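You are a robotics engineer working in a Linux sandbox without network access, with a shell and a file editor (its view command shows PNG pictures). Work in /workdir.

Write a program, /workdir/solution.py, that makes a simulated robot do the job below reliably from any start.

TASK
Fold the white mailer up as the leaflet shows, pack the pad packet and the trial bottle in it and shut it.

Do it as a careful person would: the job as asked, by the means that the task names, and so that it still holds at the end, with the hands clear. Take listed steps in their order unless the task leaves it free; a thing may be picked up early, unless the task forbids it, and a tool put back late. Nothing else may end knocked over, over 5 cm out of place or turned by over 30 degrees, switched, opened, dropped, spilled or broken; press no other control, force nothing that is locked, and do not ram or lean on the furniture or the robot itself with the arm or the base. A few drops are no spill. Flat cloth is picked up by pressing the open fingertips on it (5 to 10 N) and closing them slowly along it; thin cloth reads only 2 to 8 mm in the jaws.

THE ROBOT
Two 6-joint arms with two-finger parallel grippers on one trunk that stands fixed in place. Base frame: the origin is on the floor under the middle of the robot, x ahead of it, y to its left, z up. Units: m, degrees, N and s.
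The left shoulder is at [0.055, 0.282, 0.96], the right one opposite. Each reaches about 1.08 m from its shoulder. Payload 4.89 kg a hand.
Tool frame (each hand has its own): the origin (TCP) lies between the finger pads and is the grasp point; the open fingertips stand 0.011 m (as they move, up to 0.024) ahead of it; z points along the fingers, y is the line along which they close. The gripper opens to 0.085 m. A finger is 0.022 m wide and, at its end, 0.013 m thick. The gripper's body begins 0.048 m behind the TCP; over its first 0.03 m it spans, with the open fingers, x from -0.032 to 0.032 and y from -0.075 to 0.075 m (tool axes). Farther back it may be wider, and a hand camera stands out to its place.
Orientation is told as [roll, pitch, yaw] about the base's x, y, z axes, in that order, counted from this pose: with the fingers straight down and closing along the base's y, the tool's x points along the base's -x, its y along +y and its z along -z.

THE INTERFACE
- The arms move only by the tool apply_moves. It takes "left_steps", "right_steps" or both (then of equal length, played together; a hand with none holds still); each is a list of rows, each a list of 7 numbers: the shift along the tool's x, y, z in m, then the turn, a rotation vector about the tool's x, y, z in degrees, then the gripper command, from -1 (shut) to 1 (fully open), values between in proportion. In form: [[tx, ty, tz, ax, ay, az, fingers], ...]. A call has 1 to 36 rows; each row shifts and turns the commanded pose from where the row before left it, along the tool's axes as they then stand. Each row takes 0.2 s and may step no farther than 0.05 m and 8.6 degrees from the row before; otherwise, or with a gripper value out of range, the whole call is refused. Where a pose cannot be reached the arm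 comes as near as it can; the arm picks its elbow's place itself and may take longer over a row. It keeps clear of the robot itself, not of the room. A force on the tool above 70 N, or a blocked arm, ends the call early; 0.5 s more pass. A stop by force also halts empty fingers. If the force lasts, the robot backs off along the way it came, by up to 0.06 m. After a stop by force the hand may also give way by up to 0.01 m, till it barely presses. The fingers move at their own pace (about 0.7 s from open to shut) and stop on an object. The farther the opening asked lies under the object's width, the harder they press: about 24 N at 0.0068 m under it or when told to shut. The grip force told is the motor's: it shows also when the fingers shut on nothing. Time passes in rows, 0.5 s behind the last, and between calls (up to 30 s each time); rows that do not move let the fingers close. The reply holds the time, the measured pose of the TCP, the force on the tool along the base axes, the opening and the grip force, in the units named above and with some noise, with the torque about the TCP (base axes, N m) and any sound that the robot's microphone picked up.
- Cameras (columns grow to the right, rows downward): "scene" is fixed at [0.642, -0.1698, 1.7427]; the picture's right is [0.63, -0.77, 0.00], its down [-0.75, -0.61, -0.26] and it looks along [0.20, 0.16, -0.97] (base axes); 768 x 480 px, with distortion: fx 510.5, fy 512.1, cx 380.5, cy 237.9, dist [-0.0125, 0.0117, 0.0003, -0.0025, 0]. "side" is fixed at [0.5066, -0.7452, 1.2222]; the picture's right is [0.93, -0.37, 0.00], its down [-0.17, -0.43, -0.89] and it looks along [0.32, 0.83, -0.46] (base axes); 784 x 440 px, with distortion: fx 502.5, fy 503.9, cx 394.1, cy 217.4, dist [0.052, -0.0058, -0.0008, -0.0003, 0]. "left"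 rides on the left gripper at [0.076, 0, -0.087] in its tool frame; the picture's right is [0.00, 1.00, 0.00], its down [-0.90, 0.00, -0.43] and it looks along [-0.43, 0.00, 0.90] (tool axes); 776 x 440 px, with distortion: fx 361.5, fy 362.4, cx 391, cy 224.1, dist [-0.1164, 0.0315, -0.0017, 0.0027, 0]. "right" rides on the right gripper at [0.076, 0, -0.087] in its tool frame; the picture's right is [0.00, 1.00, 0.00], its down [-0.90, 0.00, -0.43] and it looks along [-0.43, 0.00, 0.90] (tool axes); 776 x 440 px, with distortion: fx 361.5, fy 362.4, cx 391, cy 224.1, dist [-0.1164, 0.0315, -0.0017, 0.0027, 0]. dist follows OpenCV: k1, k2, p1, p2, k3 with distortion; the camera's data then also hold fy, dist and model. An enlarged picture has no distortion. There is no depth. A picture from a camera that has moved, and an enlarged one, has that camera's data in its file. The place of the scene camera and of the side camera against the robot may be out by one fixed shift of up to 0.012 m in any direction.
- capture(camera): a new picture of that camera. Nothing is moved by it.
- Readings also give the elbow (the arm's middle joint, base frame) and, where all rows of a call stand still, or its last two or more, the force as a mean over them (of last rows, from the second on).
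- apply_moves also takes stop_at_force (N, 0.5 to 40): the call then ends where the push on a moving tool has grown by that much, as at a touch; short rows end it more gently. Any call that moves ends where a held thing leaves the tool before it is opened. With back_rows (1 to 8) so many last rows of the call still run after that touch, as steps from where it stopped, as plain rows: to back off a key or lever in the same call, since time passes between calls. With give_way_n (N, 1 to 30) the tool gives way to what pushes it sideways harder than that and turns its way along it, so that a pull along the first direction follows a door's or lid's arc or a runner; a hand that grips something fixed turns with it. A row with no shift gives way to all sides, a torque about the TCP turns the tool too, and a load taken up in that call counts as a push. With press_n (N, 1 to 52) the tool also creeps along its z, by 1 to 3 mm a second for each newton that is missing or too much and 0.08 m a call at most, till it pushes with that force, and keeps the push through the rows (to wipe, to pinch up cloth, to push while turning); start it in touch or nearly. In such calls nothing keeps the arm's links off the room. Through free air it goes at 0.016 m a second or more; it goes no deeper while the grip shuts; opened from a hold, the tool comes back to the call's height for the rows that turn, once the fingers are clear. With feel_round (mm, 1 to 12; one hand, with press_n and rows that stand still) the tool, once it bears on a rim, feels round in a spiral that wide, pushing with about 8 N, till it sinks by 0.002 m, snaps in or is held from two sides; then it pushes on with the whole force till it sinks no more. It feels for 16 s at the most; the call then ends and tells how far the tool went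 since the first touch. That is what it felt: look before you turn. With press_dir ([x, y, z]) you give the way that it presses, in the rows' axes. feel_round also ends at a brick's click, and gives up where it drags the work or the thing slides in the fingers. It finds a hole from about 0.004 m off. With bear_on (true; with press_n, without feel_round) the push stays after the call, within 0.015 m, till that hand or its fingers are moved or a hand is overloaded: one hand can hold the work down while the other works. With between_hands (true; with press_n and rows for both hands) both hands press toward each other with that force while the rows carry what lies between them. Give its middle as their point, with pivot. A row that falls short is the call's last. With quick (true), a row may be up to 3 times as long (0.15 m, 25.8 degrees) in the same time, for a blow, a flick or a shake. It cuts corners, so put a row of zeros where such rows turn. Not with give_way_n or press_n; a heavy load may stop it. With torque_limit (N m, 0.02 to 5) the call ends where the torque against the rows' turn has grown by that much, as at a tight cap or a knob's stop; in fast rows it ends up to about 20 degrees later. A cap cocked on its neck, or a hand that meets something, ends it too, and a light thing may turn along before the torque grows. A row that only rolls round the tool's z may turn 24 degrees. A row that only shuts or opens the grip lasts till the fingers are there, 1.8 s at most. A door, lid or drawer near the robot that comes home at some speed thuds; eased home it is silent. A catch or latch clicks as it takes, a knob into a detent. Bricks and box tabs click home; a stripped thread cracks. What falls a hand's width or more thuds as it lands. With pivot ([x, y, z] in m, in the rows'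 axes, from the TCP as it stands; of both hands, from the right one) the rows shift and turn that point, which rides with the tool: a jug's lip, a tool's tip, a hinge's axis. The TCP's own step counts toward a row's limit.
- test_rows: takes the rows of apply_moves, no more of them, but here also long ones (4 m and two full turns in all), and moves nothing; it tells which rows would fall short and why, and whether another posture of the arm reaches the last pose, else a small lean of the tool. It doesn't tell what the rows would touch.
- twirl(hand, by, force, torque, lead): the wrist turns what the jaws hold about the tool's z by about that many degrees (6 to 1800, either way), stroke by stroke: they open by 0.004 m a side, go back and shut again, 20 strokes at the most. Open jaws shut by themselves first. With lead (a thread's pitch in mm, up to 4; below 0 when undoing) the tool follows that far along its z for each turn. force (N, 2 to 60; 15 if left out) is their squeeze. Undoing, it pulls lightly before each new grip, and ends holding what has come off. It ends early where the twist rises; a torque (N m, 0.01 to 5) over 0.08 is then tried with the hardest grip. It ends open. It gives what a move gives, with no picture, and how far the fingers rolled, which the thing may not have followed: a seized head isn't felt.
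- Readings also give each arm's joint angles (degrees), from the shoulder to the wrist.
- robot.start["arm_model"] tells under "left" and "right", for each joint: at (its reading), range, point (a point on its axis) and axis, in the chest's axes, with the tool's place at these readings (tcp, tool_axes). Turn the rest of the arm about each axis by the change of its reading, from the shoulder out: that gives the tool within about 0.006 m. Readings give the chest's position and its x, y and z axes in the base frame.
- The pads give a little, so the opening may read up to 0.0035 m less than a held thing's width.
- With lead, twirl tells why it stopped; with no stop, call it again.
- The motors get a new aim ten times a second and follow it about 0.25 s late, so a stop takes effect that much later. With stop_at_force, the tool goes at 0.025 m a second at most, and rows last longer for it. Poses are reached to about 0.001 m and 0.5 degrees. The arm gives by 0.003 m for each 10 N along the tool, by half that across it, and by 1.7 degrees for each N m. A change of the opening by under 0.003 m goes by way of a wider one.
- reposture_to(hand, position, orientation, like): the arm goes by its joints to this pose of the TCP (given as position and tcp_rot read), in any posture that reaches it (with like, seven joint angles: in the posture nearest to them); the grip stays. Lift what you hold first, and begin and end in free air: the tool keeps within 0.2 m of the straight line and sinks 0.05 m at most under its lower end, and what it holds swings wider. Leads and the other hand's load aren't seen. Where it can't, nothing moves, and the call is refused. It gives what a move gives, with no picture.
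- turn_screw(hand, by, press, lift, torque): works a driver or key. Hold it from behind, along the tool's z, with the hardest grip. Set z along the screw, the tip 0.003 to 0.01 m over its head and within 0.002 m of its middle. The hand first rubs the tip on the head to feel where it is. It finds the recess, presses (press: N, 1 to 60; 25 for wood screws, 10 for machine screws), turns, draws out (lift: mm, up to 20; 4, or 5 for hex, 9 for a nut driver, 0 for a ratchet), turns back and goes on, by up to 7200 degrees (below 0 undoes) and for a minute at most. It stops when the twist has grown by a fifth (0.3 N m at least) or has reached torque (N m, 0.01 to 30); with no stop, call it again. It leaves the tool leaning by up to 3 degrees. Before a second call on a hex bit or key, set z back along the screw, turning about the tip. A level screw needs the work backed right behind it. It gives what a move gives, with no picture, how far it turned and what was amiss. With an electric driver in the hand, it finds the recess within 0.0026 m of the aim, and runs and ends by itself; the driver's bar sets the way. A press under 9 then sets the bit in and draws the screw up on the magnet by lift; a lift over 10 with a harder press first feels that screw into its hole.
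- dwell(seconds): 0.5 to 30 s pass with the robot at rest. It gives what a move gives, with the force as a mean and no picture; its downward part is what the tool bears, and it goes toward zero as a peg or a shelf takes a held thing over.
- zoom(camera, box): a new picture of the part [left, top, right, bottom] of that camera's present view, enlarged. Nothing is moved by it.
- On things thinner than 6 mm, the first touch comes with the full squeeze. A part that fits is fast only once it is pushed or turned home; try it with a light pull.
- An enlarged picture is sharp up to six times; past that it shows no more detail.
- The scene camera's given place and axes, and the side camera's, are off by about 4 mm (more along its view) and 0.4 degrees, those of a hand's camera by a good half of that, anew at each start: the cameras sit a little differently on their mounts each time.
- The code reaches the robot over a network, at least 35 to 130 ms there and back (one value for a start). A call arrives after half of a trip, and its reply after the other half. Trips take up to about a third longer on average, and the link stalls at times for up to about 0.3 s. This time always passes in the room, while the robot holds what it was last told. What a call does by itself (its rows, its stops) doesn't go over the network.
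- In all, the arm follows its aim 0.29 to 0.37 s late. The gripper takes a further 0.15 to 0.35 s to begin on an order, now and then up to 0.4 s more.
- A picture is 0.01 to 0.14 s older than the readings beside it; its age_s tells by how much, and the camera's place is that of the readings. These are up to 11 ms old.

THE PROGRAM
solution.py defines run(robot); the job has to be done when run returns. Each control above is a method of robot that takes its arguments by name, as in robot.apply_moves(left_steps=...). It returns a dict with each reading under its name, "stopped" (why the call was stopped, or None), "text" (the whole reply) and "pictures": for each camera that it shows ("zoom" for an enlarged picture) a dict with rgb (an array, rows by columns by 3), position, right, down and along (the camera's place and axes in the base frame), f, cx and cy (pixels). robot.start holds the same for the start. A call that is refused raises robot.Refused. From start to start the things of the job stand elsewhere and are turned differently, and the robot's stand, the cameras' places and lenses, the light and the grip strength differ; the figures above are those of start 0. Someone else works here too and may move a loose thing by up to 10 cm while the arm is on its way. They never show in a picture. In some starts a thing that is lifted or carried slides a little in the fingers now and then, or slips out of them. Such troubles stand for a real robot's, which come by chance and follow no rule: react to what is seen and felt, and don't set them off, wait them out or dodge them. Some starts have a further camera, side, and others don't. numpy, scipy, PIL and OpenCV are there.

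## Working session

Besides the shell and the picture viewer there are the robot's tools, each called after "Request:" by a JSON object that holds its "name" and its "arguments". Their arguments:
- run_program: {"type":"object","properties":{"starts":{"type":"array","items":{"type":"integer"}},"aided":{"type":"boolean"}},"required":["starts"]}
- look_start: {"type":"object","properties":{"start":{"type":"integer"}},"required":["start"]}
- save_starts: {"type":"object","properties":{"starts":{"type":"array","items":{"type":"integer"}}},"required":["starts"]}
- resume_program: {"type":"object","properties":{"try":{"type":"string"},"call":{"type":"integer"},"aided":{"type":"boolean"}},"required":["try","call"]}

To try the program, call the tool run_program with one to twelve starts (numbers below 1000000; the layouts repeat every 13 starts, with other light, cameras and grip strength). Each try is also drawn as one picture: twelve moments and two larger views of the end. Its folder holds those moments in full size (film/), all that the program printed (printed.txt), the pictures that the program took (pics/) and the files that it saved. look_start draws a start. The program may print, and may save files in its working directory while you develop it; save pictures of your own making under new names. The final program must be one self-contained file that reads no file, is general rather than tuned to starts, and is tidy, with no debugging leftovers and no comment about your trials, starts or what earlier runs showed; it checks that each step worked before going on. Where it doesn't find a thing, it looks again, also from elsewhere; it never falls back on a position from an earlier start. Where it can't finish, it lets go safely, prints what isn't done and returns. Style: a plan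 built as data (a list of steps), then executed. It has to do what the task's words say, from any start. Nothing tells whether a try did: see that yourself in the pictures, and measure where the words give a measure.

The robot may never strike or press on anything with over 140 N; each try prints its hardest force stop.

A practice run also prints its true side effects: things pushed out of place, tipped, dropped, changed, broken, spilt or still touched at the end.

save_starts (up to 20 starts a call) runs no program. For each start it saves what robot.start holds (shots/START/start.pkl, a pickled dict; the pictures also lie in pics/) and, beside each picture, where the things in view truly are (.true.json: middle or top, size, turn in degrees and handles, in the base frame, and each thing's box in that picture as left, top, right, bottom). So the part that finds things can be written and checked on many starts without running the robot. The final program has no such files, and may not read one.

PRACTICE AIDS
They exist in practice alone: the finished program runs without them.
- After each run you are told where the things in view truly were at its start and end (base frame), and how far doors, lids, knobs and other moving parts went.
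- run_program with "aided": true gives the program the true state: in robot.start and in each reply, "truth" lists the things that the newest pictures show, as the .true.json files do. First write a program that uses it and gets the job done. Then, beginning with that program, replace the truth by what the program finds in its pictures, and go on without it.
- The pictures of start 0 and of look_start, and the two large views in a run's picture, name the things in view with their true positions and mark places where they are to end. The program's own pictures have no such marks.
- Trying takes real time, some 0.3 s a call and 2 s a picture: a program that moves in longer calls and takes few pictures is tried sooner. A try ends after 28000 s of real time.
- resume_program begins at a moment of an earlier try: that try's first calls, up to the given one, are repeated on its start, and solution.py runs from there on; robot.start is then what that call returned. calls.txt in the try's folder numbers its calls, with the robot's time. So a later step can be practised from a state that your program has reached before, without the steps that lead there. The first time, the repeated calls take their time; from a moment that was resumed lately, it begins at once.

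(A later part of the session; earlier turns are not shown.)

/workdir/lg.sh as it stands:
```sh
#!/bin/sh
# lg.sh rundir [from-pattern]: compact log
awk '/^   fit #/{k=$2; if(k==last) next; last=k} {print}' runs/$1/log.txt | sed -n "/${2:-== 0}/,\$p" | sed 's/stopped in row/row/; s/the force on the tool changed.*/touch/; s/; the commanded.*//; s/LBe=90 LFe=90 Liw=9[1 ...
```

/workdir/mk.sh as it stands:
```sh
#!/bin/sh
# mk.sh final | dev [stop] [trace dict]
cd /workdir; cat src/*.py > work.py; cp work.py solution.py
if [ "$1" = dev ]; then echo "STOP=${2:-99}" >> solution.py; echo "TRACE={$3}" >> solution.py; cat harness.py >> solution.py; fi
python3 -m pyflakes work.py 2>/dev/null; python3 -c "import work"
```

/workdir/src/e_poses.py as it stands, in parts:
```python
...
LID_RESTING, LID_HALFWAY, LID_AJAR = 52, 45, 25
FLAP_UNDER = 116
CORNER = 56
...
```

```bash
cd /workdir; sed -i 's/FLAP_UNDER = 116/FLAP_UNDER = 121/' src/e_poses.py; ./mk.sh final; python3 tmp/lid.py 0.688 2>&1 | sed -n '/== tuck the flap/,/== square/p' | sed '2,3d' | cut -c1-200 | grep -v 'touched:  $'; rm -f fits/*.pkl.tmp; du -sh fits states2 runs; free -m; df -h /workdir | tail -1; ./mk.sh dev 99 "29:('scene',)"; (while true; do free -m | awk 'NR==2{print $3}'; sleep 60; done > tmp/mem.log 2>&1 &) 
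```

```text
== tuck the flap in
 L1341 [790.   18.4] -91.4 B=88 lid=49 fl=113 Lw=87 Rw=91     touched: R:pada>tuck 3.6; L:backb>Bw 3.5; R:padb>lid 3.3; {'LR': (0.03, 'left:couplerb', 'right:padb')}
 L1342 [789.9  18.4] -91.4 B=88 lid=68 fl=113 Lw=87 Rw=91     touched: L:backb>Bw 3.3; R:pada>tuck 3.0; R:padb>lid 0.2; {'LR': (0.024, 'left:couplerb', 'right:padb')}
 L1345 [789.5  18.4] -91.2 B=88 lid=69 fl=96 Lw=87 Rw=91     touched: L:backb>Bw 2.0; R:pada>tuck 2.0; {'LR': (0.025, 'left:couplerb', 'right:padb')}
 L1346 [789.4  18.4] -91.1 B=88 lid=69 fl=96 Lw=87 Rw=91     touched: L:backb>Bw 0.4; 
== press the lid shut
 L1361 [789.3  18.3] -91.1 B=91 lid=92 fl=87 Lw=87 Rw=91     touched: R:pada>lid 7.0; R:padb>lid 1.8; 
== square the box up
1.1G	fits
1.8M	states2
570M	runs
               total        used        free      shared  buff/cache   available
Mem:            3987         351        3286          13         577        3635
Swap:              0           0           0
/dev/vda        252G  3.3G   78G   4% /
```

Request:
{"name": "run_program", "arguments": {"starts": [5,107,114,116,119,122,125,128], "aided": true}}

```text
start 5: the program ran to its end; ended at 707 s after 424 calls; force stops 0; side effects: none; picture: runs/060_start5/film.png
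truly, at the start (base frame, m): white mailer middle [0.802, -0.09, 0.741], turned 42.0 degrees; pad packet middle [0.775, 0.238, 0.749], turned -36.0 degrees; white mailer inside top [0.799, -0.087, 0.742], turned 42.0 degrees; trial bottle middle [0.985, -0.239, 0.75], turned -35.0 degrees; white mailer tuck flap middle [0.635, 0.098, 0.741], turned to -0.0 degrees (shut 90.0, open 0.0); white mailer right lid wing middle [0.764, 0.105, 0.741], turned to 0.0 degrees (shut 90.0, open 0.0); white mailer lid middle [0.689, 0.037, 0.741], turned to -0.0 degrees (shut 90.0, open 0.0); white mailer left inner wall middle [0.663, -0.213, 0.741], turned to -0.0 degrees (shut 90.0, open 0.0); white mailer left wall top middle [0.688, -0.191, 0.741], turned to -0.0 degrees (shut 90.0, open 0.0); white mailer left front ear middle [0.778, -0.223, 0.741], turned to -0.0 degrees (shut 90.0, open 0.0); white mailer right back ear middle [0.826, 0.044, 0.741], turned to 0.0 degrees (shut 90.0, open 0.0); white mailer left outer wall middle [0.714, -0.168, 0.741], turned to -0.0 degrees (shut 90.0, open 0.0); white mailer left lid wing middle [0.613, -0.03, 0.741], turned to 0.0 degrees (shut 90.0, open 0.0); white mailer back wall middle [0.745, -0.026, 0.741], turned to -0.0 degrees (shut 90.0, open 0.0); white mailer left back ear middle [0.666, -0.098, 0.741], turned to 0.0 degrees (shut 90.0, open 0.0)
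truly, at the end (base frame, m): white mailer middle [0.712, -0.026, 0.741], turned -88.0 degrees; pad packet middle [0.714, 0.01, 0.751], turned 3.0 degrees; white mailer inside top [0.716, -0.026, 0.742], turned -88.0 degrees; trial bottle middle [0.713, -0.064, 0.752], turned 1.0 degrees; white mailer right lid wing middle [0.72, -0.104, 0.832], turned to 88.5 degrees (shut 90.0, open 0.0); white mailer left lid wing middle [0.716, 0.053, 0.832], turned to 87.7 degrees (shut 90.0, open 0.0); white mailer right wall top middle [0.714, -0.109, 0.805], turned to 88.4 degrees (shut 90.0, open 0.0); white mailer tuck flap middle [0.678, -0.027, 0.874], turned to 77.0 degrees (shut 90.0, open 0.0); white mailer left wall top middle [0.709, 0.058, 0.805], turned to 88.4 degrees (shut 90.0, open 0.0); white mailer lid middle [0.737, -0.025, 0.846], turned to 42.6 degrees (shut 90.0, open 0.0); white mailer right outer wall middle [0.714, -0.112, 0.773], turned to 89.6 degrees (shut 90.0, open 0.0); white mailer right back ear middle [0.746, -0.108, 0.773], turned to 89.4 degrees (shut 90.0, open 0.0); white mailer right inner wall middle [0.714, -0.107, 0.774], turned to 90.9 degrees (shut 90.0, open 0.0); white mailer right front ear middle [0.683, -0.11, 0.772], turned to 89.5 degrees (shut 90.0, open 0.0); white mailer left outer wall middle [0.709, 0.06, 0.773], turned to 89.5 degrees (shut 90.0, open 0.0); white mailer left back ear middle [0.742, 0.059, 0.773], turned to 89.4 degrees (shut 90.0, open 0.0)
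truly, parts that move: white mailer tuck flap turns from 90 (shut) to 0 (open) degrees: -0 at the start, -0 to 130.3 on the way, 77 at the end; white mailer right lid wing turns from 90 (shut) to 0 (open) degrees: 0 at the start, 0 to 172 on the way, 88.5 at the end; white mailer lid turns from 90 (shut) to 0 (open) degrees: -0 at the start, -1.2 to 68.2 on the way, 42.6 at the end; white mailer left inner wall turns from 90 (shut) to 0 (open) degrees: -0 at the start, -0 to 99.6 on the way, 90.9 at the end; white mailer left wall top turns from 90 (shut) to 0 (open) degrees: -0 at the start, -0.1 to 103.4 on the way, 88.4 at the end; white mailer left front ear turns from 90 (shut) to 0 (open) degrees: -0 at the start, -0 to 161.1 on the way, 89.5 at the end; white mailer right back ear turns from 90 (shut) to 0 (open) degrees: 0 at the start, -5.1 to 162.3 on the way, 89.4 at the end; white mailer left outer wall turns from 90 (shut) to 0 (open) degrees: -0 at the start, -0.1 to 90.4 on the way, 89.5 at the end
LBe=89 Llidwg=88 Low=90 Lwt=88 lid=43 RBe=89 RFe=90 Riw=91 R ['FAILED Trouble(\'the flap does not go in\') [(\'tuck_flap\', \'raise Trouble("the flap does not go in")\')]\n']

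start 107: the program ran to its end; ended at 692 s after 403 calls; force stops 0; side effects: none; picture: runs/060_start107/film.png
truly, at the start (base frame, m): white mailer middle [0.757, -0.059, 0.741], turned -69.0 degrees; pad packet middle [0.81, 0.25, 0.749], turned -168.0 degrees; white mailer inside top [0.76, -0.057, 0.742], turned -69.0 degrees; trial bottle middle [0.771, -0.324, 0.75], turned -167.0 degrees; white mailer left inner wall middle [0.691, 0.115, 0.741], turned to 0.0 degrees (shut 90.0, open 0.0); white mailer right front ear middle [0.716, -0.189, 0.741], turned to -0.0 degrees (shut 90.0, open 0.0); white mailer left wall top middle [0.703, 0.084, 0.741], turned to 0.0 degrees (shut 90.0, open 0.0); white mailer right inner wall middle [0.823, -0.233, 0.741], turned to 0.0 degrees (shut 90.0, open 0.0); white mailer right wall top middle [0.811, -0.201, 0.741], turned to 0.0 degrees (shut 90.0, open 0.0); white mailer right outer wall middle [0.798, -0.169, 0.741], turned to -0.0 degrees (shut 90.0, open 0.0); white mailer left outer wall middle [0.715, 0.052, 0.741], turned to -0.0 degrees (shut 90.0, open 0.0); white mailer left back ear middle [0.797, 0.071, 0.741], turned to 0.0 degrees (shut 90.0, open 0.0); white mailer front wall middle [0.677, -0.089, 0.741], turned to 0.0 degrees (shut 90.0, open 0.0); white mailer left front ear middle [0.64, 0.012, 0.741], turned to -0.0 degrees (shut 90.0, open 0.0); white mailer left lid wing middle [0.88, 0.097, 0.741], turned to 0.0 degrees (shut 90.0, open 0.0); white mailer right back ear middle [0.873, -0.129, 0.741], turned to 0.0 degrees (shut 90.0, open 0.0)
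truly, at the end (base frame, m): white mailer middle [0.664, -0.009, 0.741], turned -86.0 degrees; pad packet middle [0.663, 0.025, 0.751], turned -177.0 degrees; white mailer inside top [0.668, -0.009, 0.742], turned -86.0 degrees; trial bottle middle [0.671, -0.046, 0.752], turned -178.0 degrees; white mailer right lid wing middle [0.672, -0.087, 0.832], turned to 88.6 degrees (shut 90.0, open 0.0); white mailer left lid wing middle [0.662, 0.069, 0.832], turned to 87.7 degrees (shut 90.0, open 0.0); white mailer right wall top middle [0.669, -0.093, 0.805], turned to 88.8 degrees (shut 90.0, open 0.0); white mailer tuck flap middle [0.628, -0.012, 0.873], turned to 78.5 degrees (shut 90.0, open 0.0); white mailer left wall top middle [0.658, 0.074, 0.805], turned to 88.4 degrees (shut 90.0, open 0.0); white mailer lid middle [0.686, -0.008, 0.846], turned to 39.8 degrees (shut 90.0, open 0.0); white mailer right outer wall middle [0.67, -0.095, 0.773], turned to 89.6 degrees (shut 90.0, open 0.0); white mailer right inner wall middle [0.669, -0.09, 0.774], turned to 90.6 degrees (shut 90.0, open 0.0); white mailer right front ear middle [0.639, -0.095, 0.772], turned to 89.5 degrees (shut 90.0, open 0.0); white mailer right back ear middle [0.7, -0.091, 0.772], turned to 89.5 degrees (shut 90.0, open 0.0); white mailer left outer wall middle [0.658, 0.076, 0.773], turned to 89.6 degrees (shut 90.0, open 0.0); white mailer left back ear middle [0.689, 0.076, 0.772], turned to 89.5 degrees (shut 90.0, open 0.0)
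truly, parts that move: white mailer left inner wall turns from 90 (shut) to 0 (open) degrees: 0 at the start, 0 to 107.2 on the way, 91 at the end; white mailer right front ear turns from 90 (shut) to 0 (open) degrees: -0 at the start, -0 to 160.8 on the way, 89.5 at the end; white mailer left wall top turns from 90 (shut) to 0 (open) degrees: 0 at the start, 0 to 100.4 on the way, 88.4 at the end; white mailer right inner wall turns from 90 (shut) to 0 (open) degrees: 0 at the start, 0 to 101.9 on the way, 90.6 at the end; white mailer right wall top turns from 90 (shut) to 0 (open) degrees: 0 at the start, 0 to 103.7 on the way, 88.8 at the end; white mailer right outer wall turns from 90 (shut) to 0 (open) degrees: -0 at the start, -3.7 to 90.4 on the way, 89.6 at the end; white mailer left outer wall turns from 90 (shut) to 0 (open) degrees: -0 at the start, -0 to 90.4 on the way, 89.6 at the end; white mailer left back ear turns from 90 (shut) to 0 (open) degrees: 0 at the start, 0 to 158.1 on the way, 89.5 at the end
LBe=90 Llidwg=88 Low=90 Lwt=88 lid=40 RBe=90 RFe=90 Riw=91 R ['FAILED Trouble(\'the flap does not go in\') [(\'tuck_flap\', \'raise Trouble("the flap does not go in")\')]\n']

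start 114: the program ran to its end; ended at 704 s after 415 calls; force stops 0; side effects: none; picture: runs/060_start114/film.png
truly, at the start (base frame, m): white mailer middle [0.854, -0.094, 0.741], turned 80.0 degrees; pad packet middle [0.965, 0.397, 0.749], turned 87.0 degrees; white mailer inside top [0.85, -0.094, 0.742], turned 80.0 degrees; trial bottle middle [0.8, -0.43, 0.75], turned 179.0 degrees; white mailer left inner wall middle [0.823, -0.278, 0.741], turned to 0.0 degrees (shut 90.0, open 0.0); white mailer left wall top middle [0.828, -0.245, 0.741], turned to 0.0 degrees (shut 90.0, open 0.0); white mailer left back ear middle [0.753, -0.186, 0.741], turned to 0.0 degrees (shut 90.0, open 0.0); white mailer left lid wing middle [0.669, -0.166, 0.741], turned to 0.0 degrees (shut 90.0, open 0.0); white mailer left outer wall middle [0.834, -0.211, 0.741], turned to -0.0 degrees (shut 90.0, open 0.0); white mailer left front ear middle [0.919, -0.214, 0.741], turned to -0.0 degrees (shut 90.0, open 0.0); white mailer back wall middle [0.77, -0.08, 0.741], turned to -0.0 degrees (shut 90.0, open 0.0); white mailer lid middle [0.687, -0.066, 0.741], turned to -0.0 degrees (shut 90.0, open 0.0); white mailer tuck flap middle [0.607, -0.052, 0.741], turned to -0.0 degrees (shut 90.0, open 0.0); white mailer front wall middle [0.938, -0.109, 0.741], turned to 0.0 degrees (shut 90.0, open 0.0)
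truly, at the end (base frame, m): white mailer middle [0.728, -0.024, 0.741], turned -75.0 degrees; pad packet middle [0.719, 0.008, 0.751], turned 15.0 degrees; white mailer inside top [0.732, -0.023, 0.742], turned -75.0 degrees; trial bottle middle [0.739, -0.061, 0.752], turned -166.0 degrees; white mailer right lid wing middle [0.749, -0.099, 0.832], turned to 88.4 degrees (shut 90.0, open 0.0); white mailer left lid wing middle [0.709, 0.052, 0.832], turned to 87.6 degrees (shut 90.0, open 0.0); white mailer right wall top middle [0.749, -0.105, 0.805], turned to 88.2 degrees (shut 90.0, open 0.0); white mailer left wall top middle [0.706, 0.057, 0.805], turned to 88.3 degrees (shut 90.0, open 0.0); white mailer tuck flap middle [0.693, -0.033, 0.873], turned to 82.4 degrees (shut 90.0, open 0.0); white mailer lid middle [0.748, -0.019, 0.846], turned to 37.1 degrees (shut 90.0, open 0.0); white mailer right outer wall middle [0.75, -0.107, 0.773], turned to 89.6 degrees (shut 90.0, open 0.0); white mailer right inner wall middle [0.748, -0.102, 0.774], turned to 91.1 degrees (shut 90.0, open 0.0); white mailer right back ear middle [0.778, -0.097, 0.771], turned to 89.5 degrees (shut 90.0, open 0.0); white mailer right front ear middle [0.719, -0.113, 0.772], turned to 89.5 degrees (shut 90.0, open 0.0); white mailer left outer wall middle [0.706, 0.059, 0.773], turned to 89.6 degrees (shut 90.0, open 0.0); white mailer left back ear middle [0.735, 0.064, 0.771], turned to 89.5 degrees (shut 90.0, open 0.0)
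truly, parts that move: white mailer left inner wall turns from 90 (shut) to 0 (open) degrees: 0 at the start, -0.2 to 105.9 on the way, 91.1 at the end; white mailer left wall top turns from 90 (shut) to 0 (open) degrees: 0 at the start, 0 to 103.9 on the way, 88.3 at the end; white mailer left back ear turns from 90 (shut) to 0 (open) degrees: 0 at the start, 0 to 162 on the way, 89.5 at the end; white mailer left lid wing turns from 90 (shut) to 0 (open) degrees: 0 at the start, 0 to 108.9 on the way, 87.6 at the end; white mailer left outer wall turns from 90 (shut) to 0 (open) degrees: -0 at the start, -0.3 to 90.4 on the way, 89.6 at the end; white mailer left front ear turns from 90 (shut) to 0 (open) degrees: -0 at the start, -0 to 165.4 on the way, 89.5 at the end; white mailer back wall turns from 90 (shut) to 0 (open) degrees: -0 at the start, -0.1 to 145.4 on the way, 90.7 at the end; white mailer lid turns from 90 (shut) to 0 (open) degrees: -0 at the start, -0.4 to 62.5 on the way, 37.1 at the end
LBe=90 Llidwg=88 Low=90 Lwt=88 lid=37 RBe=90 RFe=90 Riw=91 R ['FAILED Trouble(\'the flap does not go in\') [(\'tuck_flap\', \'raise Trouble("the flap does not go in")\')]\n']

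start 116: the program ran to its end; ended at 664 s after 401 calls; force stops 0; side effects: none; picture: runs/060_start116/film.png
truly, at the start (base frame, m): white mailer middle [0.801, -0.044, 0.741], turned -2.0 degrees; pad packet middle [0.707, 0.445, 0.749], turned 67.0 degrees; white mailer inside top [0.801, -0.04, 0.742], turned -2.0 degrees; trial bottle middle [0.753, -0.217, 0.75], turned -82.0 degrees; white mailer left front ear middle [0.691, -0.123, 0.741], turned to -0.0 degrees (shut 90.0, open 0.0); white mailer tuck flap middle [0.811, 0.207, 0.741], turned to -0.0 degrees (shut 90.0, open 0.0); white mailer front wall middle [0.797, -0.129, 0.741], turned to 0.0 degrees (shut 90.0, open 0.0); white mailer left lid wing middle [0.707, 0.131, 0.741], turned to 0.0 degrees (shut 90.0, open 0.0); white mailer left wall top middle [0.649, -0.038, 0.741], turned to -0.0 degrees (shut 90.0, open 0.0); white mailer left outer wall middle [0.683, -0.039, 0.741], turned to -0.0 degrees (shut 90.0, open 0.0); white mailer left inner wall middle [0.615, -0.036, 0.741], turned to -0.0 degrees (shut 90.0, open 0.0); white mailer lid middle [0.808, 0.126, 0.741], turned to -0.0 degrees (shut 90.0, open 0.0); white mailer right front ear middle [0.904, -0.132, 0.741], turned to -0.0 degrees (shut 90.0, open 0.0); white mailer left back ear middle [0.698, 0.044, 0.741], turned to 0.0 degrees (shut 90.0, open 0.0); white mailer right lid wing middle [0.909, 0.122, 0.741], turned to 0.0 degrees (shut 90.0, open 0.0); white mailer back wall middle [0.804, 0.041, 0.741], turned to -0.0 degrees (shut 90.0, open 0.0)
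truly, at the end (base frame, m): white mailer middle [0.649, -0.019, 0.741], turned -82.0 degrees; pad packet middle [0.647, 0.015, 0.751], turned 8.0 degrees; white mailer inside top [0.653, -0.018, 0.742], turned -82.0 degrees; trial bottle middle [0.658, -0.053, 0.752], turned 7.0 degrees; white mailer right lid wing middle [0.661, -0.096, 0.833], turned to 88.6 degrees (shut 90.0, open 0.0); white mailer left lid wing middle [0.64, 0.059, 0.833], turned to 87.6 degrees (shut 90.0, open 0.0); white mailer right wall top middle [0.661, -0.102, 0.805], turned to 87.8 degrees (shut 90.0, open 0.0); white mailer tuck flap middle [0.614, -0.023, 0.874], turned to 82.1 degrees (shut 90.0, open 0.0); white mailer left wall top middle [0.638, 0.064, 0.805], turned to 87.9 degrees (shut 90.0, open 0.0); white mailer lid middle [0.67, -0.016, 0.847], turned to 36.7 degrees (shut 90.0, open 0.0); white mailer right outer wall middle [0.661, -0.104, 0.773], turned to 89.6 degrees (shut 90.0, open 0.0); white mailer right inner wall middle [0.66, -0.099, 0.774], turned to 91.5 degrees (shut 90.0, open 0.0); white mailer right front ear middle [0.63, -0.106, 0.772], turned to 89.5 degrees (shut 90.0, open 0.0); white mailer right back ear middle [0.69, -0.097, 0.771], turned to 89.5 degrees (shut 90.0, open 0.0); white mailer left outer wall middle [0.638, 0.067, 0.773], turned to 89.6 degrees (shut 90.0, open 0.0); white mailer left inner wall middle [0.638, 0.062, 0.774], turned to 91.5 degrees (shut 90.0, open 0.0)
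truly, parts that move: white mailer left front ear turns from 90 (shut) to 0 (open) degrees: -0 at the start, -0 to 161 on the way, 89.5 at the end; white mailer tuck flap turns from 90 (shut) to 0 (open) degrees: -0 at the start, -0 to 138 on the way, 82.1 at the end; white mailer front wall turns from 90 (shut) to 0 (open) degrees: 0 at the start, -69.1 to 91.6 on the way, 88.2 at the end; white mailer left lid wing turns from 90 (shut) to 0 (open) degrees: 0 at the start, 0 to 106.2 on the way, 87.6 at the end; white mailer left wall top turns from 90 (shut) to 0 (open) degrees: -0 at the start, -0 to 103 on the way, 87.9 at the end; white mailer left outer wall turns from 90 (shut) to 0 (open) degrees: -0 at the start, -0 to 90.4 on the way, 89.6 at the end; white mailer left inner wall turns from 90 (shut) to 0 (open) degrees: -0 at the start, -0 to 106.8 on the way, 91.5 at the end; white mailer lid turns from 90 (shut) to 0 (open) degrees: -0 at the start, -1.2 to 62.2 on the way, 36.7 at the end
Liw=92 Llidwg=88 Low=90 Lwt=88 lid=37 RBe=90 RFe=90 Riw=92 R ['FAILED Trouble(\'the flap does not go in\') [(\'tuck_flap\', \'raise Trouble("the flap does not go in")\')]\n']

start 119: the program ran to its end; ended at 676 s after 400 calls; force stops 0; side effects: none; picture: runs/060_start119/film.png
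truly, at the start (base frame, m): white mailer middle [0.828, -0.017, 0.741], turned 51.0 degrees; pad packet middle [0.726, 0.37, 0.749], turned -160.0 degrees; white mailer inside top [0.825, -0.014, 0.742], turned 51.0 degrees; trial bottle middle [0.856, -0.351, 0.75], turned 33.0 degrees; white mailer right lid wing middle [0.759, 0.17, 0.741], turned to 0.0 degrees (shut 90.0, open 0.0); white mailer tuck flap middle [0.633, 0.141, 0.741], turned to -0.0 degrees (shut 90.0, open 0.0); white mailer right back ear middle [0.83, 0.119, 0.741], turned to 0.0 degrees (shut 90.0, open 0.0); white mailer lid middle [0.696, 0.09, 0.741], turned to -0.0 degrees (shut 90.0, open 0.0); white mailer left inner wall middle [0.711, -0.161, 0.741], turned to 0.0 degrees (shut 90.0, open 0.0); white mailer left wall top middle [0.732, -0.135, 0.741], turned to 0.0 degrees (shut 90.0, open 0.0); white mailer left front ear middle [0.826, -0.153, 0.741], turned to -0.0 degrees (shut 90.0, open 0.0); white mailer left outer wall middle [0.754, -0.108, 0.741], turned to -0.0 degrees (shut 90.0, open 0.0); white mailer back wall middle [0.761, 0.037, 0.741], turned to -0.0 degrees (shut 90.0, open 0.0); white mailer right inner wall middle [0.945, 0.128, 0.741], turned to 0.0 degrees (shut 90.0, open 0.0); white mailer right wall top middle [0.924, 0.101, 0.741], turned to 0.0 degrees (shut 90.0, open 0.0); white mailer right outer wall middle [0.902, 0.075, 0.741], turned to -0.0 degrees (shut 90.0, open 0.0)
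truly, at the end (base frame, m): white mailer middle [0.66, -0.025, 0.741], turned -82.0 degrees; pad packet middle [0.657, 0.007, 0.751], turned -172.0 degrees; white mailer inside top [0.663, -0.024, 0.742], turned -82.0 degrees; trial bottle middle [0.667, -0.063, 0.752], turned 8.0 degrees; white mailer right lid wing middle [0.673, -0.102, 0.833], turned to 88.5 degrees (shut 90.0, open 0.0); white mailer left lid wing middle [0.651, 0.053, 0.833], turned to 87.5 degrees (shut 90.0, open 0.0); white mailer right wall top middle [0.671, -0.108, 0.805], turned to 87.9 degrees (shut 90.0, open 0.0); white mailer tuck flap middle [0.625, -0.03, 0.876], turned to 79.8 degrees (shut 90.0, open 0.0); white mailer left wall top middle [0.648, 0.058, 0.805], turned to 88.0 degrees (shut 90.0, open 0.0); white mailer lid middle [0.681, -0.022, 0.847], turned to 36.9 degrees (shut 90.0, open 0.0); white mailer right outer wall middle [0.671, -0.11, 0.773], turned to 89.6 degrees (shut 90.0, open 0.0); white mailer right inner wall middle [0.671, -0.105, 0.774], turned to 91.4 degrees (shut 90.0, open 0.0); white mailer right front ear middle [0.64, -0.112, 0.772], turned to 89.5 degrees (shut 90.0, open 0.0); white mailer right back ear middle [0.701, -0.104, 0.771], turned to 89.5 degrees (shut 90.0, open 0.0); white mailer left outer wall middle [0.648, 0.06, 0.773], turned to 89.6 degrees (shut 90.0, open 0.0); white mailer left inner wall middle [0.648, 0.055, 0.774], turned to 91.4 degrees (shut 90.0, open 0.0)
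truly, parts that move: white mailer right lid wing turns from 90 (shut) to 0 (open) degrees: 0 at the start, 0 to 172 on the way, 88.5 at the end; white mailer tuck flap turns from 90 (shut) to 0 (open) degrees: -0 at the start, -0 to 134.2 on the way, 79.8 at the end; white mailer right back ear turns from 90 (shut) to 0 (open) degrees: 0 at the start, -5 to 161.7 on the way, 89.5 at the end; white mailer lid turns from 90 (shut) to 0 (open) degrees: -0 at the start, -0.8 to 62.7 on the way, 36.9 at the end; white mailer left inner wall turns from 90 (shut) to 0 (open) degrees: 0 at the start, 0 to 107.1 on the way, 91.4 at the end; white mailer left wall top turns from 90 (shut) to 0 (open) degrees: 0 at the start, 0 to 103.1 on the way, 88 at the end; white mailer left front ear turns from 90 (shut) to 0 (open) degrees: -0 at the start, -0 to 164.8 on the way, 89.5 at the end; white mailer left outer wall turns from 90 (shut) to 0 (open) degrees: -0 at the start, -0 to 90.4 on the way, 89.6 at the end
Liw=91 Llidwg=88 Low=90 Lwt=88 lid=37 RBe=90 RFe=90 Riw=91 R ['FAILED Trouble(\'the flap does not go in\') [(\'tuck_flap\', \'raise Trouble("the flap does not go in")\')]\n']

start 122: the program ran to its end; ended at 709 s after 415 calls; force stops 0; side effects: none; picture: runs/060_start122/film.png
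truly, at the start (base frame, m): white mailer middle [0.802, -0.09, 0.741], turned 42.0 degrees; pad packet middle [0.775, 0.238, 0.749], turned -36.0 degrees; white mailer inside top [0.799, -0.087, 0.742], turned 42.0 degrees; trial bottle middle [0.985, -0.239, 0.75], turned -35.0 degrees; white mailer tuck flap middle [0.635, 0.098, 0.741], turned to -0.0 degrees (shut 90.0, open 0.0); white mailer left inner wall middle [0.663, -0.214, 0.741], turned to -0.0 degrees (shut 90.0, open 0.0); white mailer left wall top middle [0.688, -0.191, 0.741], turned to -0.0 degrees (shut 90.0, open 0.0); white mailer lid middle [0.689, 0.037, 0.741], turned to -0.0 degrees (shut 90.0, open 0.0); white mailer left front ear middle [0.778, -0.224, 0.741], turned to -0.0 degrees (shut 90.0, open 0.0); white mailer left lid wing middle [0.613, -0.03, 0.741], turned to 0.0 degrees (shut 90.0, open 0.0); white mailer left outer wall middle [0.714, -0.168, 0.741], turned to -0.0 degrees (shut 90.0, open 0.0); white mailer right lid wing middle [0.764, 0.105, 0.741], turned to 0.0 degrees (shut 90.0, open 0.0); white mailer left back ear middle [0.666, -0.099, 0.741], turned to 0.0 degrees (shut 90.0, open 0.0); white mailer back wall middle [0.745, -0.026, 0.741], turned to -0.0 degrees (shut 90.0, open 0.0); white mailer front wall middle [0.858, -0.154, 0.741], turned to 0.0 degrees (shut 90.0, open 0.0); white mailer right back ear middle [0.826, 0.044, 0.741], turned to 0.0 degrees (shut 90.0, open 0.0)
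truly, at the end (base frame, m): white mailer middle [0.705, -0.026, 0.741], turned -92.0 degrees; pad packet middle [0.71, 0.012, 0.751], turned -2.0 degrees; white mailer inside top [0.709, -0.026, 0.742], turned -92.0 degrees; trial bottle middle [0.702, -0.064, 0.752], turned -2.0 degrees; white mailer right lid wing middle [0.708, -0.104, 0.832], turned to 88.5 degrees (shut 90.0, open 0.0); white mailer left lid wing middle [0.714, 0.052, 0.832], turned to 87.7 degrees (shut 90.0, open 0.0); white mailer right wall top middle [0.701, -0.109, 0.805], turned to 87.8 degrees (shut 90.0, open 0.0); white mailer tuck flap middle [0.672, -0.024, 0.874], turned to 78.1 degrees (shut 90.0, open 0.0); white mailer left wall top middle [0.708, 0.058, 0.805], turned to 88.1 degrees (shut 90.0, open 0.0); white mailer lid middle [0.73, -0.027, 0.846], turned to 42.5 degrees (shut 90.0, open 0.0); white mailer right outer wall middle [0.701, -0.112, 0.773], turned to 89.6 degrees (shut 90.0, open 0.0); white mailer right back ear middle [0.733, -0.111, 0.773], turned to 89.4 degrees (shut 90.0, open 0.0); white mailer right inner wall middle [0.701, -0.106, 0.774], turned to 91.6 degrees (shut 90.0, open 0.0); white mailer right front ear middle [0.67, -0.108, 0.772], turned to 89.5 degrees (shut 90.0, open 0.0); white mailer left outer wall middle [0.708, 0.06, 0.773], turned to 89.5 degrees (shut 90.0, open 0.0); white mailer left back ear middle [0.74, 0.057, 0.773], turned to 89.4 degrees (shut 90.0, open 0.0)
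truly, parts that move: white mailer tuck flap turns from 90 (shut) to 0 (open) degrees: -0 at the start, -0 to 131.7 on the way, 78.1 at the end; white mailer left inner wall turns from 90 (shut) to 0 (open) degrees: -0 at the start, -0 to 105.6 on the way, 91.2 at the end; white mailer left wall top turns from 90 (shut) to 0 (open) degrees: -0 at the start, -0 to 102.9 on the way, 88.1 at the end; white mailer lid turns from 90 (shut) to 0 (open) degrees: -0 at the start, -0.6 to 67.8 on the way, 42.5 at the end; white mailer left front ear turns from 90 (shut) to 0 (open) degrees: -0 at the start, -0 to 165.6 on the way, 89.5 at the end; white mailer left lid wing turns from 90 (shut) to 0 (open) degrees: 0 at the start, 0 to 103.6 on the way, 87.7 at the end; white mailer left outer wall turns from 90 (shut) to 0 (open) degrees: -0 at the start, -0.2 to 90.4 on the way, 89.5 at the end; white mailer right lid wing turns from 90 (shut) to 0 (open) degrees: 0 at the start, 0 to 172 on the way, 88.5 at the end
LBe=89 Llidwg=88 Low=90 Lwt=88 lid=42 RBe=89 RFe=90 Riw=92 R ['FAILED Trouble(\'the flap does not go in\') [(\'tuck_flap\', \'raise Trouble("the flap does not go in")\')]\n']

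start 125: the program ran to its end; ended at 673 s after 407 calls; force stops 0; side effects: none; picture: runs/060_start125/film.png
truly, at the start (base frame, m): white mailer middle [0.748, -0.065, 0.741], turned -50.0 degrees; pad packet middle [0.857, 0.282, 0.749], turned 23.0 degrees; white mailer inside top [0.751, -0.062, 0.742], turned -50.0 degrees; trial bottle middle [0.779, -0.39, 0.75], turned -33.0 degrees; white mailer left lid wing middle [0.815, 0.122, 0.741], turned to 0.0 degrees (shut 90.0, open 0.0); white mailer left inner wall middle [0.629, 0.079, 0.741], turned to 0.0 degrees (shut 90.0, open 0.0); white mailer left back ear middle [0.744, 0.071, 0.741], turned to 0.0 degrees (shut 90.0, open 0.0); white mailer left wall top middle [0.651, 0.053, 0.741], turned to 0.0 degrees (shut 90.0, open 0.0); white mailer right front ear middle [0.751, -0.2, 0.741], turned to -0.0 degrees (shut 90.0, open 0.0); white mailer left outer wall middle [0.673, 0.026, 0.741], turned to -0.0 degrees (shut 90.0, open 0.0); white mailer front wall middle [0.682, -0.119, 0.741], turned to 0.0 degrees (shut 90.0, open 0.0); white mailer lid middle [0.879, 0.044, 0.741], turned to -0.0 degrees (shut 90.0, open 0.0); white mailer back wall middle [0.814, -0.01, 0.741], turned to -0.0 degrees (shut 90.0, open 0.0); white mailer tuck flap middle [0.941, 0.095, 0.741], turned to -0.0 degrees (shut 90.0, open 0.0); white mailer left front ear middle [0.615, -0.035, 0.741], turned to -0.0 degrees (shut 90.0, open 0.0); white mailer right wall top middle [0.845, -0.182, 0.741], turned to 0.0 degrees (shut 90.0, open 0.0)
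truly, at the end (base frame, m): white mailer middle [0.666, -0.017, 0.741], turned -89.0 degrees; pad packet middle [0.664, 0.016, 0.751], turned 2.0 degrees; white mailer inside top [0.67, -0.017, 0.742], turned -89.0 degrees; trial bottle middle [0.668, -0.055, 0.752], turned 1.0 degrees; white mailer right lid wing middle [0.671, -0.095, 0.836], turned to 88.4 degrees (shut 90.0, open 0.0); white mailer left lid wing middle [0.669, 0.061, 0.836], turned to 87.2 degrees (shut 90.0, open 0.0); white mailer right wall top middle [0.666, -0.101, 0.805], turned to 88.4 degrees (shut 90.0, open 0.0); white mailer tuck flap middle [0.635, -0.018, 0.879], turned to 82.0 degrees (shut 90.0, open 0.0); white mailer left wall top middle [0.665, 0.067, 0.805], turned to 87.8 degrees (shut 90.0, open 0.0); white mailer lid middle [0.69, -0.017, 0.848], turned to 34.7 degrees (shut 90.0, open 0.0); white mailer right outer wall middle [0.666, -0.103, 0.773], turned to 89.6 degrees (shut 90.0, open 0.0); white mailer right inner wall middle [0.666, -0.098, 0.774], turned to 91.0 degrees (shut 90.0, open 0.0); white mailer right front ear middle [0.635, -0.101, 0.772], turned to 89.5 degrees (shut 90.0, open 0.0); white mailer right back ear middle [0.697, -0.101, 0.772], turned to 89.5 degrees (shut 90.0, open 0.0); white mailer left outer wall middle [0.665, 0.069, 0.773], turned to 89.6 degrees (shut 90.0, open 0.0); white mailer left inner wall middle [0.665, 0.064, 0.774], turned to 91.6 degrees (shut 90.0, open 0.0)
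truly, parts that move: white mailer left lid wing turns from 90 (shut) to 0 (open) degrees: 0 at the start, 0 to 105 on the way, 87.2 at the end; white mailer left inner wall turns from 90 (shut) to 0 (open) degrees: 0 at the start, 0 to 106.4 on the way, 91.6 at the end; white mailer left back ear turns from 90 (shut) to 0 (open) degrees: 0 at the start, 0 to 159.5 on the way, 89.5 at the end; white mailer left wall top turns from 90 (shut) to 0 (open) degrees: 0 at the start, 0 to 103.2 on the way, 87.8 at the end; white mailer right front ear turns from 90 (shut) to 0 (open) degrees: -0 at the start, -0 to 163.3 on the way, 89.5 at the end; white mailer left outer wall turns from 90 (shut) to 0 (open) degrees: -0 at the start, -0 to 90.4 on the way, 89.6 at the end; white mailer front wall turns from 90 (shut) to 0 (open) degrees: 0 at the start, -67.1 to 90.1 on the way, 87.6 at the end; white mailer lid turns from 90 (shut) to 0 (open) degrees: -0 at the start, -0.6 to 62.7 on the way, 34.7 at the end
Liw=92 Llidwg=87 Low=90 Lwt=88 lid=35 RBe=90 RFe=90 Riw=91 R ['FAILED Trouble(\'the flap does not go in\') [(\'tuck_flap\', \'raise Trouble("the flap does not go in")\')]\n']

start 128: the program ran to its end; ended at 687 s after 407 calls; force stops 0; side effects: none; picture: runs/060_start128/film.png
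truly, at the start (base frame, m): white mailer middle [0.741, 0.019, 0.741], turned -62.0 degrees; pad packet middle [0.691, 0.314, 0.749], turned 68.0 degrees; white mailer inside top [0.745, 0.02, 0.742], turned -62.0 degrees; trial bottle middle [0.739, -0.337, 0.75], turned -176.0 degrees; white mailer right front ear middle [0.718, -0.115, 0.741], turned to -0.0 degrees (shut 90.0, open 0.0); white mailer left inner wall middle [0.653, 0.183, 0.741], turned to 0.0 degrees (shut 90.0, open 0.0); white mailer front wall middle [0.666, -0.022, 0.741], turned to 0.0 degrees (shut 90.0, open 0.0); white mailer left wall top middle [0.669, 0.153, 0.741], turned to 0.0 degrees (shut 90.0, open 0.0); white mailer left back ear middle [0.765, 0.152, 0.741], turned to 0.0 degrees (shut 90.0, open 0.0); white mailer left outer wall middle [0.685, 0.123, 0.741], turned to -0.0 degrees (shut 90.0, open 0.0); white mailer left lid wing middle [0.844, 0.189, 0.741], turned to 0.0 degrees (shut 90.0, open 0.0); white mailer left front ear middle [0.617, 0.073, 0.741], turned to -0.0 degrees (shut 90.0, open 0.0); white mailer right outer wall middle [0.797, -0.086, 0.741], turned to -0.0 degrees (shut 90.0, open 0.0); white mailer right wall top middle [0.813, -0.116, 0.741], turned to 0.0 degrees (shut 90.0, open 0.0); white mailer right inner wall middle [0.829, -0.146, 0.741], turned to 0.0 degrees (shut 90.0, open 0.0); white mailer back wall middle [0.817, 0.059, 0.741], turned to -0.0 degrees (shut 90.0, open 0.0)
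truly, at the end (base frame, m): white mailer middle [0.661, -0.014, 0.741], turned -84.0 degrees; pad packet middle [0.66, 0.023, 0.751], turned 6.0 degrees; white mailer inside top [0.665, -0.014, 0.742], turned -84.0 degrees; trial bottle middle [0.668, -0.049, 0.752], turned -175.0 degrees; white mailer right lid wing middle [0.67, -0.092, 0.833], turned to 88.5 degrees (shut 90.0, open 0.0); white mailer left lid wing middle [0.654, 0.064, 0.833], turned to 87.6 degrees (shut 90.0, open 0.0); white mailer right wall top middle [0.669, -0.098, 0.805], turned to 88.1 degrees (shut 90.0, open 0.0); white mailer tuck flap middle [0.624, -0.018, 0.875], turned to 79.4 degrees (shut 90.0, open 0.0); white mailer left wall top middle [0.653, 0.069, 0.805], turned to 88.7 degrees (shut 90.0, open 0.0); white mailer lid middle [0.681, -0.012, 0.847], turned to 36.1 degrees (shut 90.0, open 0.0); white mailer right outer wall middle [0.67, -0.1, 0.773], turned to 89.6 degrees (shut 90.0, open 0.0); white mailer right inner wall middle [0.669, -0.095, 0.774], turned to 91.3 degrees (shut 90.0, open 0.0); white mailer right front ear middle [0.638, -0.101, 0.772], turned to 89.5 degrees (shut 90.0, open 0.0); white mailer right back ear middle [0.698, -0.095, 0.771], turned to 89.5 degrees (shut 90.0, open 0.0); white mailer left outer wall middle [0.653, 0.071, 0.773], turned to 89.6 degrees (shut 90.0, open 0.0); white mailer left inner wall middle [0.653, 0.066, 0.774], turned to 90.6 degrees (shut 90.0, open 0.0)
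truly, parts that move: white mailer right front ear turns from 90 (shut) to 0 (open) degrees: -0 at the start, -0 to 160.2 on the way, 89.5 at the end; white mailer left inner wall turns from 90 (shut) to 0 (open) degrees: 0 at the start, 0 to 105.5 on the way, 90.6 at the end; white mailer front wall turns from 90 (shut) to 0 (open) degrees: 0 at the start, -69.4 to 90.7 on the way, 88 at the end; white mailer left wall top turns from 90 (shut) to 0 (open) degrees: 0 at the start, 0 to 103.3 on the way, 88.7 at the end; white mailer left back ear turns from 90 (shut) to 0 (open) degrees: 0 at the start, 0 to 158.9 on the way, 89.5 at the end; white mailer left outer wall turns from 90 (shut) to 0 (open) degrees: -0 at the start, -0 to 90.4 on the way, 89.6 at the end; white mailer left lid wing turns from 90 (shut) to 0 (open) degrees: 0 at the start, 0 to 102.1 on the way, 87.6 at the end; white mailer left front ear turns from 90 (shut) to 0 (open) degrees: -0 at the start, -0 to 164.6 on the way, 89.5 at the end
Liw=91 Llidwg=88 Low=90 Lwt=89 lid=36 RBe=90 RFe=90 Riw=91 R ['FAILED Trouble(\'the flap does not go in\') [(\'tuck_flap\', \'raise Trouble("the flap does not go in")\')]\n']
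```

```bash
cd /workdir; sort -n tmp/mem.log | tail -1; f(){ ./lg.sh $1 '== 29' 250 | sed 's/array//g; s/[LR]\(Be\|Fe\|iw\|ow\|wt\|lidwg\)=[0-9]* //g; s/[LR]ok//g; s/  */ /g' | head -${2:-22}; }; f 060_start5 18; f 060_start116 18; grep -n "arms.move(\"right\", pinch\[0\]" work.py
```

```text
1172
== 29 tuck the flap in call 350 t=629.9 real=1323 w 0.2 84.9
 .352 L793 ('l', ([-1., -0., 0.]), 85.1) ('r', ([-0., -0., -0.]), 84.9) [-0.9 0.3 0.9] 0.4 0 lid=35 tuck=59
 fit #355 q=0.64 [731.4 -0.8 740.1 -91.2] {'lid': 36, 'flap': 58} err [ 0.8 -0.6 -0.2] tilt 0 | lid=35 tuck=59
 .357 L1338 ('l', ([-0., -0., 0.]), 0.1) [-0.8 0.6 0.9] 0.2 0 Bw=89 Fw=88 lid=35 tuck=59
 .359 L1339 ('l', ([-0., 0., 2.]), 0.1) [ 8.4 -9.2 0.9] 3.2 0 Bw=89 Fw=88 lid=35 tuck=59
 .361 L1340 ('r', ([-0., 0., 0.]), 62.2) [ 8.4 -9.2 0.9] 3.2 0 Bw=89 Fw=88 lid=35 tuck=59
 .363 L1341 ('r', ([-0., -3., 2.]), 33.6) [ 9.3 -5.2 3.9] 3.2 3 Bw=87 Fw=88 lid=47 tuck=118
 stop 364 row 8 (right hand): the held thing left the tool
 .365 L1342 ('r', ([ 0., -1., 0.]), 31.9) [ 9.3 -3.2 0.9] 1.2 0 Bw=85 Fw=88 lid=68 tuck=118
 .367 L1342 ('r', ([ 0., -3., 2.]), 31.9) [ 9.3 -3.2 0.9] 1.2 0 Bw=85 Fw=88 lid=68 tuck=118
 .369 L1345 ('r', ([0., 1., 0.]), 50.0) [ 9.3 -3.2 0.9] 1.2 0 Bw=85 Fw=88 lid=43 tuck=68
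 .371 L1346 ('r', ([ 0., 0., -0.]), 84.9) [ 9.3 -3.2 0.9] 1.2 0 Bw=85 Fw=88 lid=42 tuck=68
 .373 L1347 ('l', ([-0., 0., 0.]), 85.2) [ 7.2 -0.2 0.9] -0.8 0 lid=42 tuck=68
 share 0.95 left lid
 .377 L793 ('l', ([-0., -0., 1.]), 85.2) ('r', ([0., 0., 0.]), 84.9) [ 7.2 -0.2 0.9] -0.8 0 lid=42 tuck=68
 fit #380 q=0.59 [735. -8.1 740.1 -91.8] {'lid': 39, 'flap': 68} err [-0. 4. 0.2] tilt 0 | lid=42 tuck=68
 .382 L1338 ('l', ([-0., -0., -0.]), 0.0) [-0.1 -4. 0.9] -0.2 0 Bw=85 Fw=88 lid=42 tuck=68
 .384 L1339 ('l', ([-0., 0., -0.]), 0.0) [ 9.2 -12.7 0.9] 2.8 0 Bw=85 Fw=88 lid=42 tuck=68
== 29 tuck the flap in call 329 t=591.2 real=1259 w 0.0 85.2
 .331 L793 ('l', ([ 0., -1., -0.]), 85.3) ('r', ([-0., -0., 0.]), 85.2) [0.1 0.6 0.9] 0.5 0 lid=36 tuck=56
 fit #334 q=0.69 [685.2 2.7 740.1 -92.4] {'lid': 39, 'flap': 54} err [ 0.3 -0.8 -0.4] tilt 0 | lid=36 tuck=56
 .336 L1338 ('l', ([ 0., -0., -0.]), 0.1) [-0.3 0.8 0.9] 0.4 0 Bw=90 Fw=88 lid=36 tuck=56
 .338 L1339 ('l', ([0., 1., 3.]), 0.1) [ 8.1 -7.9 0.9] 2.4 0 Bw=90 Fw=88 lid=36 tuck=56
 .340 L1340 ('r', ([ 1., -1., 0.]), 63.0) [ 8.1 -7.9 0.9] 3.4 0 Bw=90 Fw=88 lid=36 tuck=56
 .342 L1341 ('r', ([ 0., -2., 1.]), 31.8) [ 8.1 -7.9 0.9] 3.4 0 Bw=90 Fw=88 lid=37 tuck=135
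 .344 L1342 ('r', ([ 1., -1., 2.]), 32.0) [ 8.1 -7.9 0.9] 3.4 0 Bw=90 Fw=88 lid=59 tuck=136
 .346 L1345 ('r', ([-0., -0., 0.]), 49.8) [ 8.1 -7.9 0.9] 2.4 0 Bw=90 Fw=88 lid=37 tuck=76
 .348 L1346 ('r', ([ 0., 1., -0.]), 85.2) [ 8.1 -7.9 0.9] 3.4 0 Bw=90 Fw=88 lid=37 tuck=76
 .350 L1347 ('l', ([ 0., 0., -1.]), 85.2) [ 8.1 -7.9 0.9] 2.4 0 lid=36 tuck=76
 share 0.92 left lid
 .354 L793 ('l', ([-1., 0., 0.]), 85.2) ('r', ([ 0., -1., 0.]), 85.2) [ 8.1 -7.9 0.9] 2.4 0 lid=36 tuck=76
 fit #357 q=0.68 [676. -4.9 740.1 -90. ] {'lid': 39, 'flap': 75} err [-0.1 -1. -0. ] tilt 0 | lid=36 tuck=76
 .359 L1338 ('l', ([ 0., 0., -0.]), 0.0) [0.1 1. 0.9] 0.0 0 Bw=90 Fw=88 lid=36 tuck=76
 .361 L1339 ('l', ([0., 1., 2.]), 0.0) [ 8.1 -8. 0.9] 4.0 0 Bw=90 Fw=88 lid=36 tuck=76
 .363 L1340 ('r', ([-0., -1., -1.]), 63.0) [ 8.1 -8. 0.9] 4.0 0 Bw=90 Fw=88 lid=36 tuck=76
 .365 L1341 ('r', ([ 0., -1., 1.]), 32.2) [ 8.1 -8. 0.9] 4.0 0 Bw=90 Fw=88 lid=37 tuck=136
1340:            arms.move("right", pinch[0].raised(50))
```

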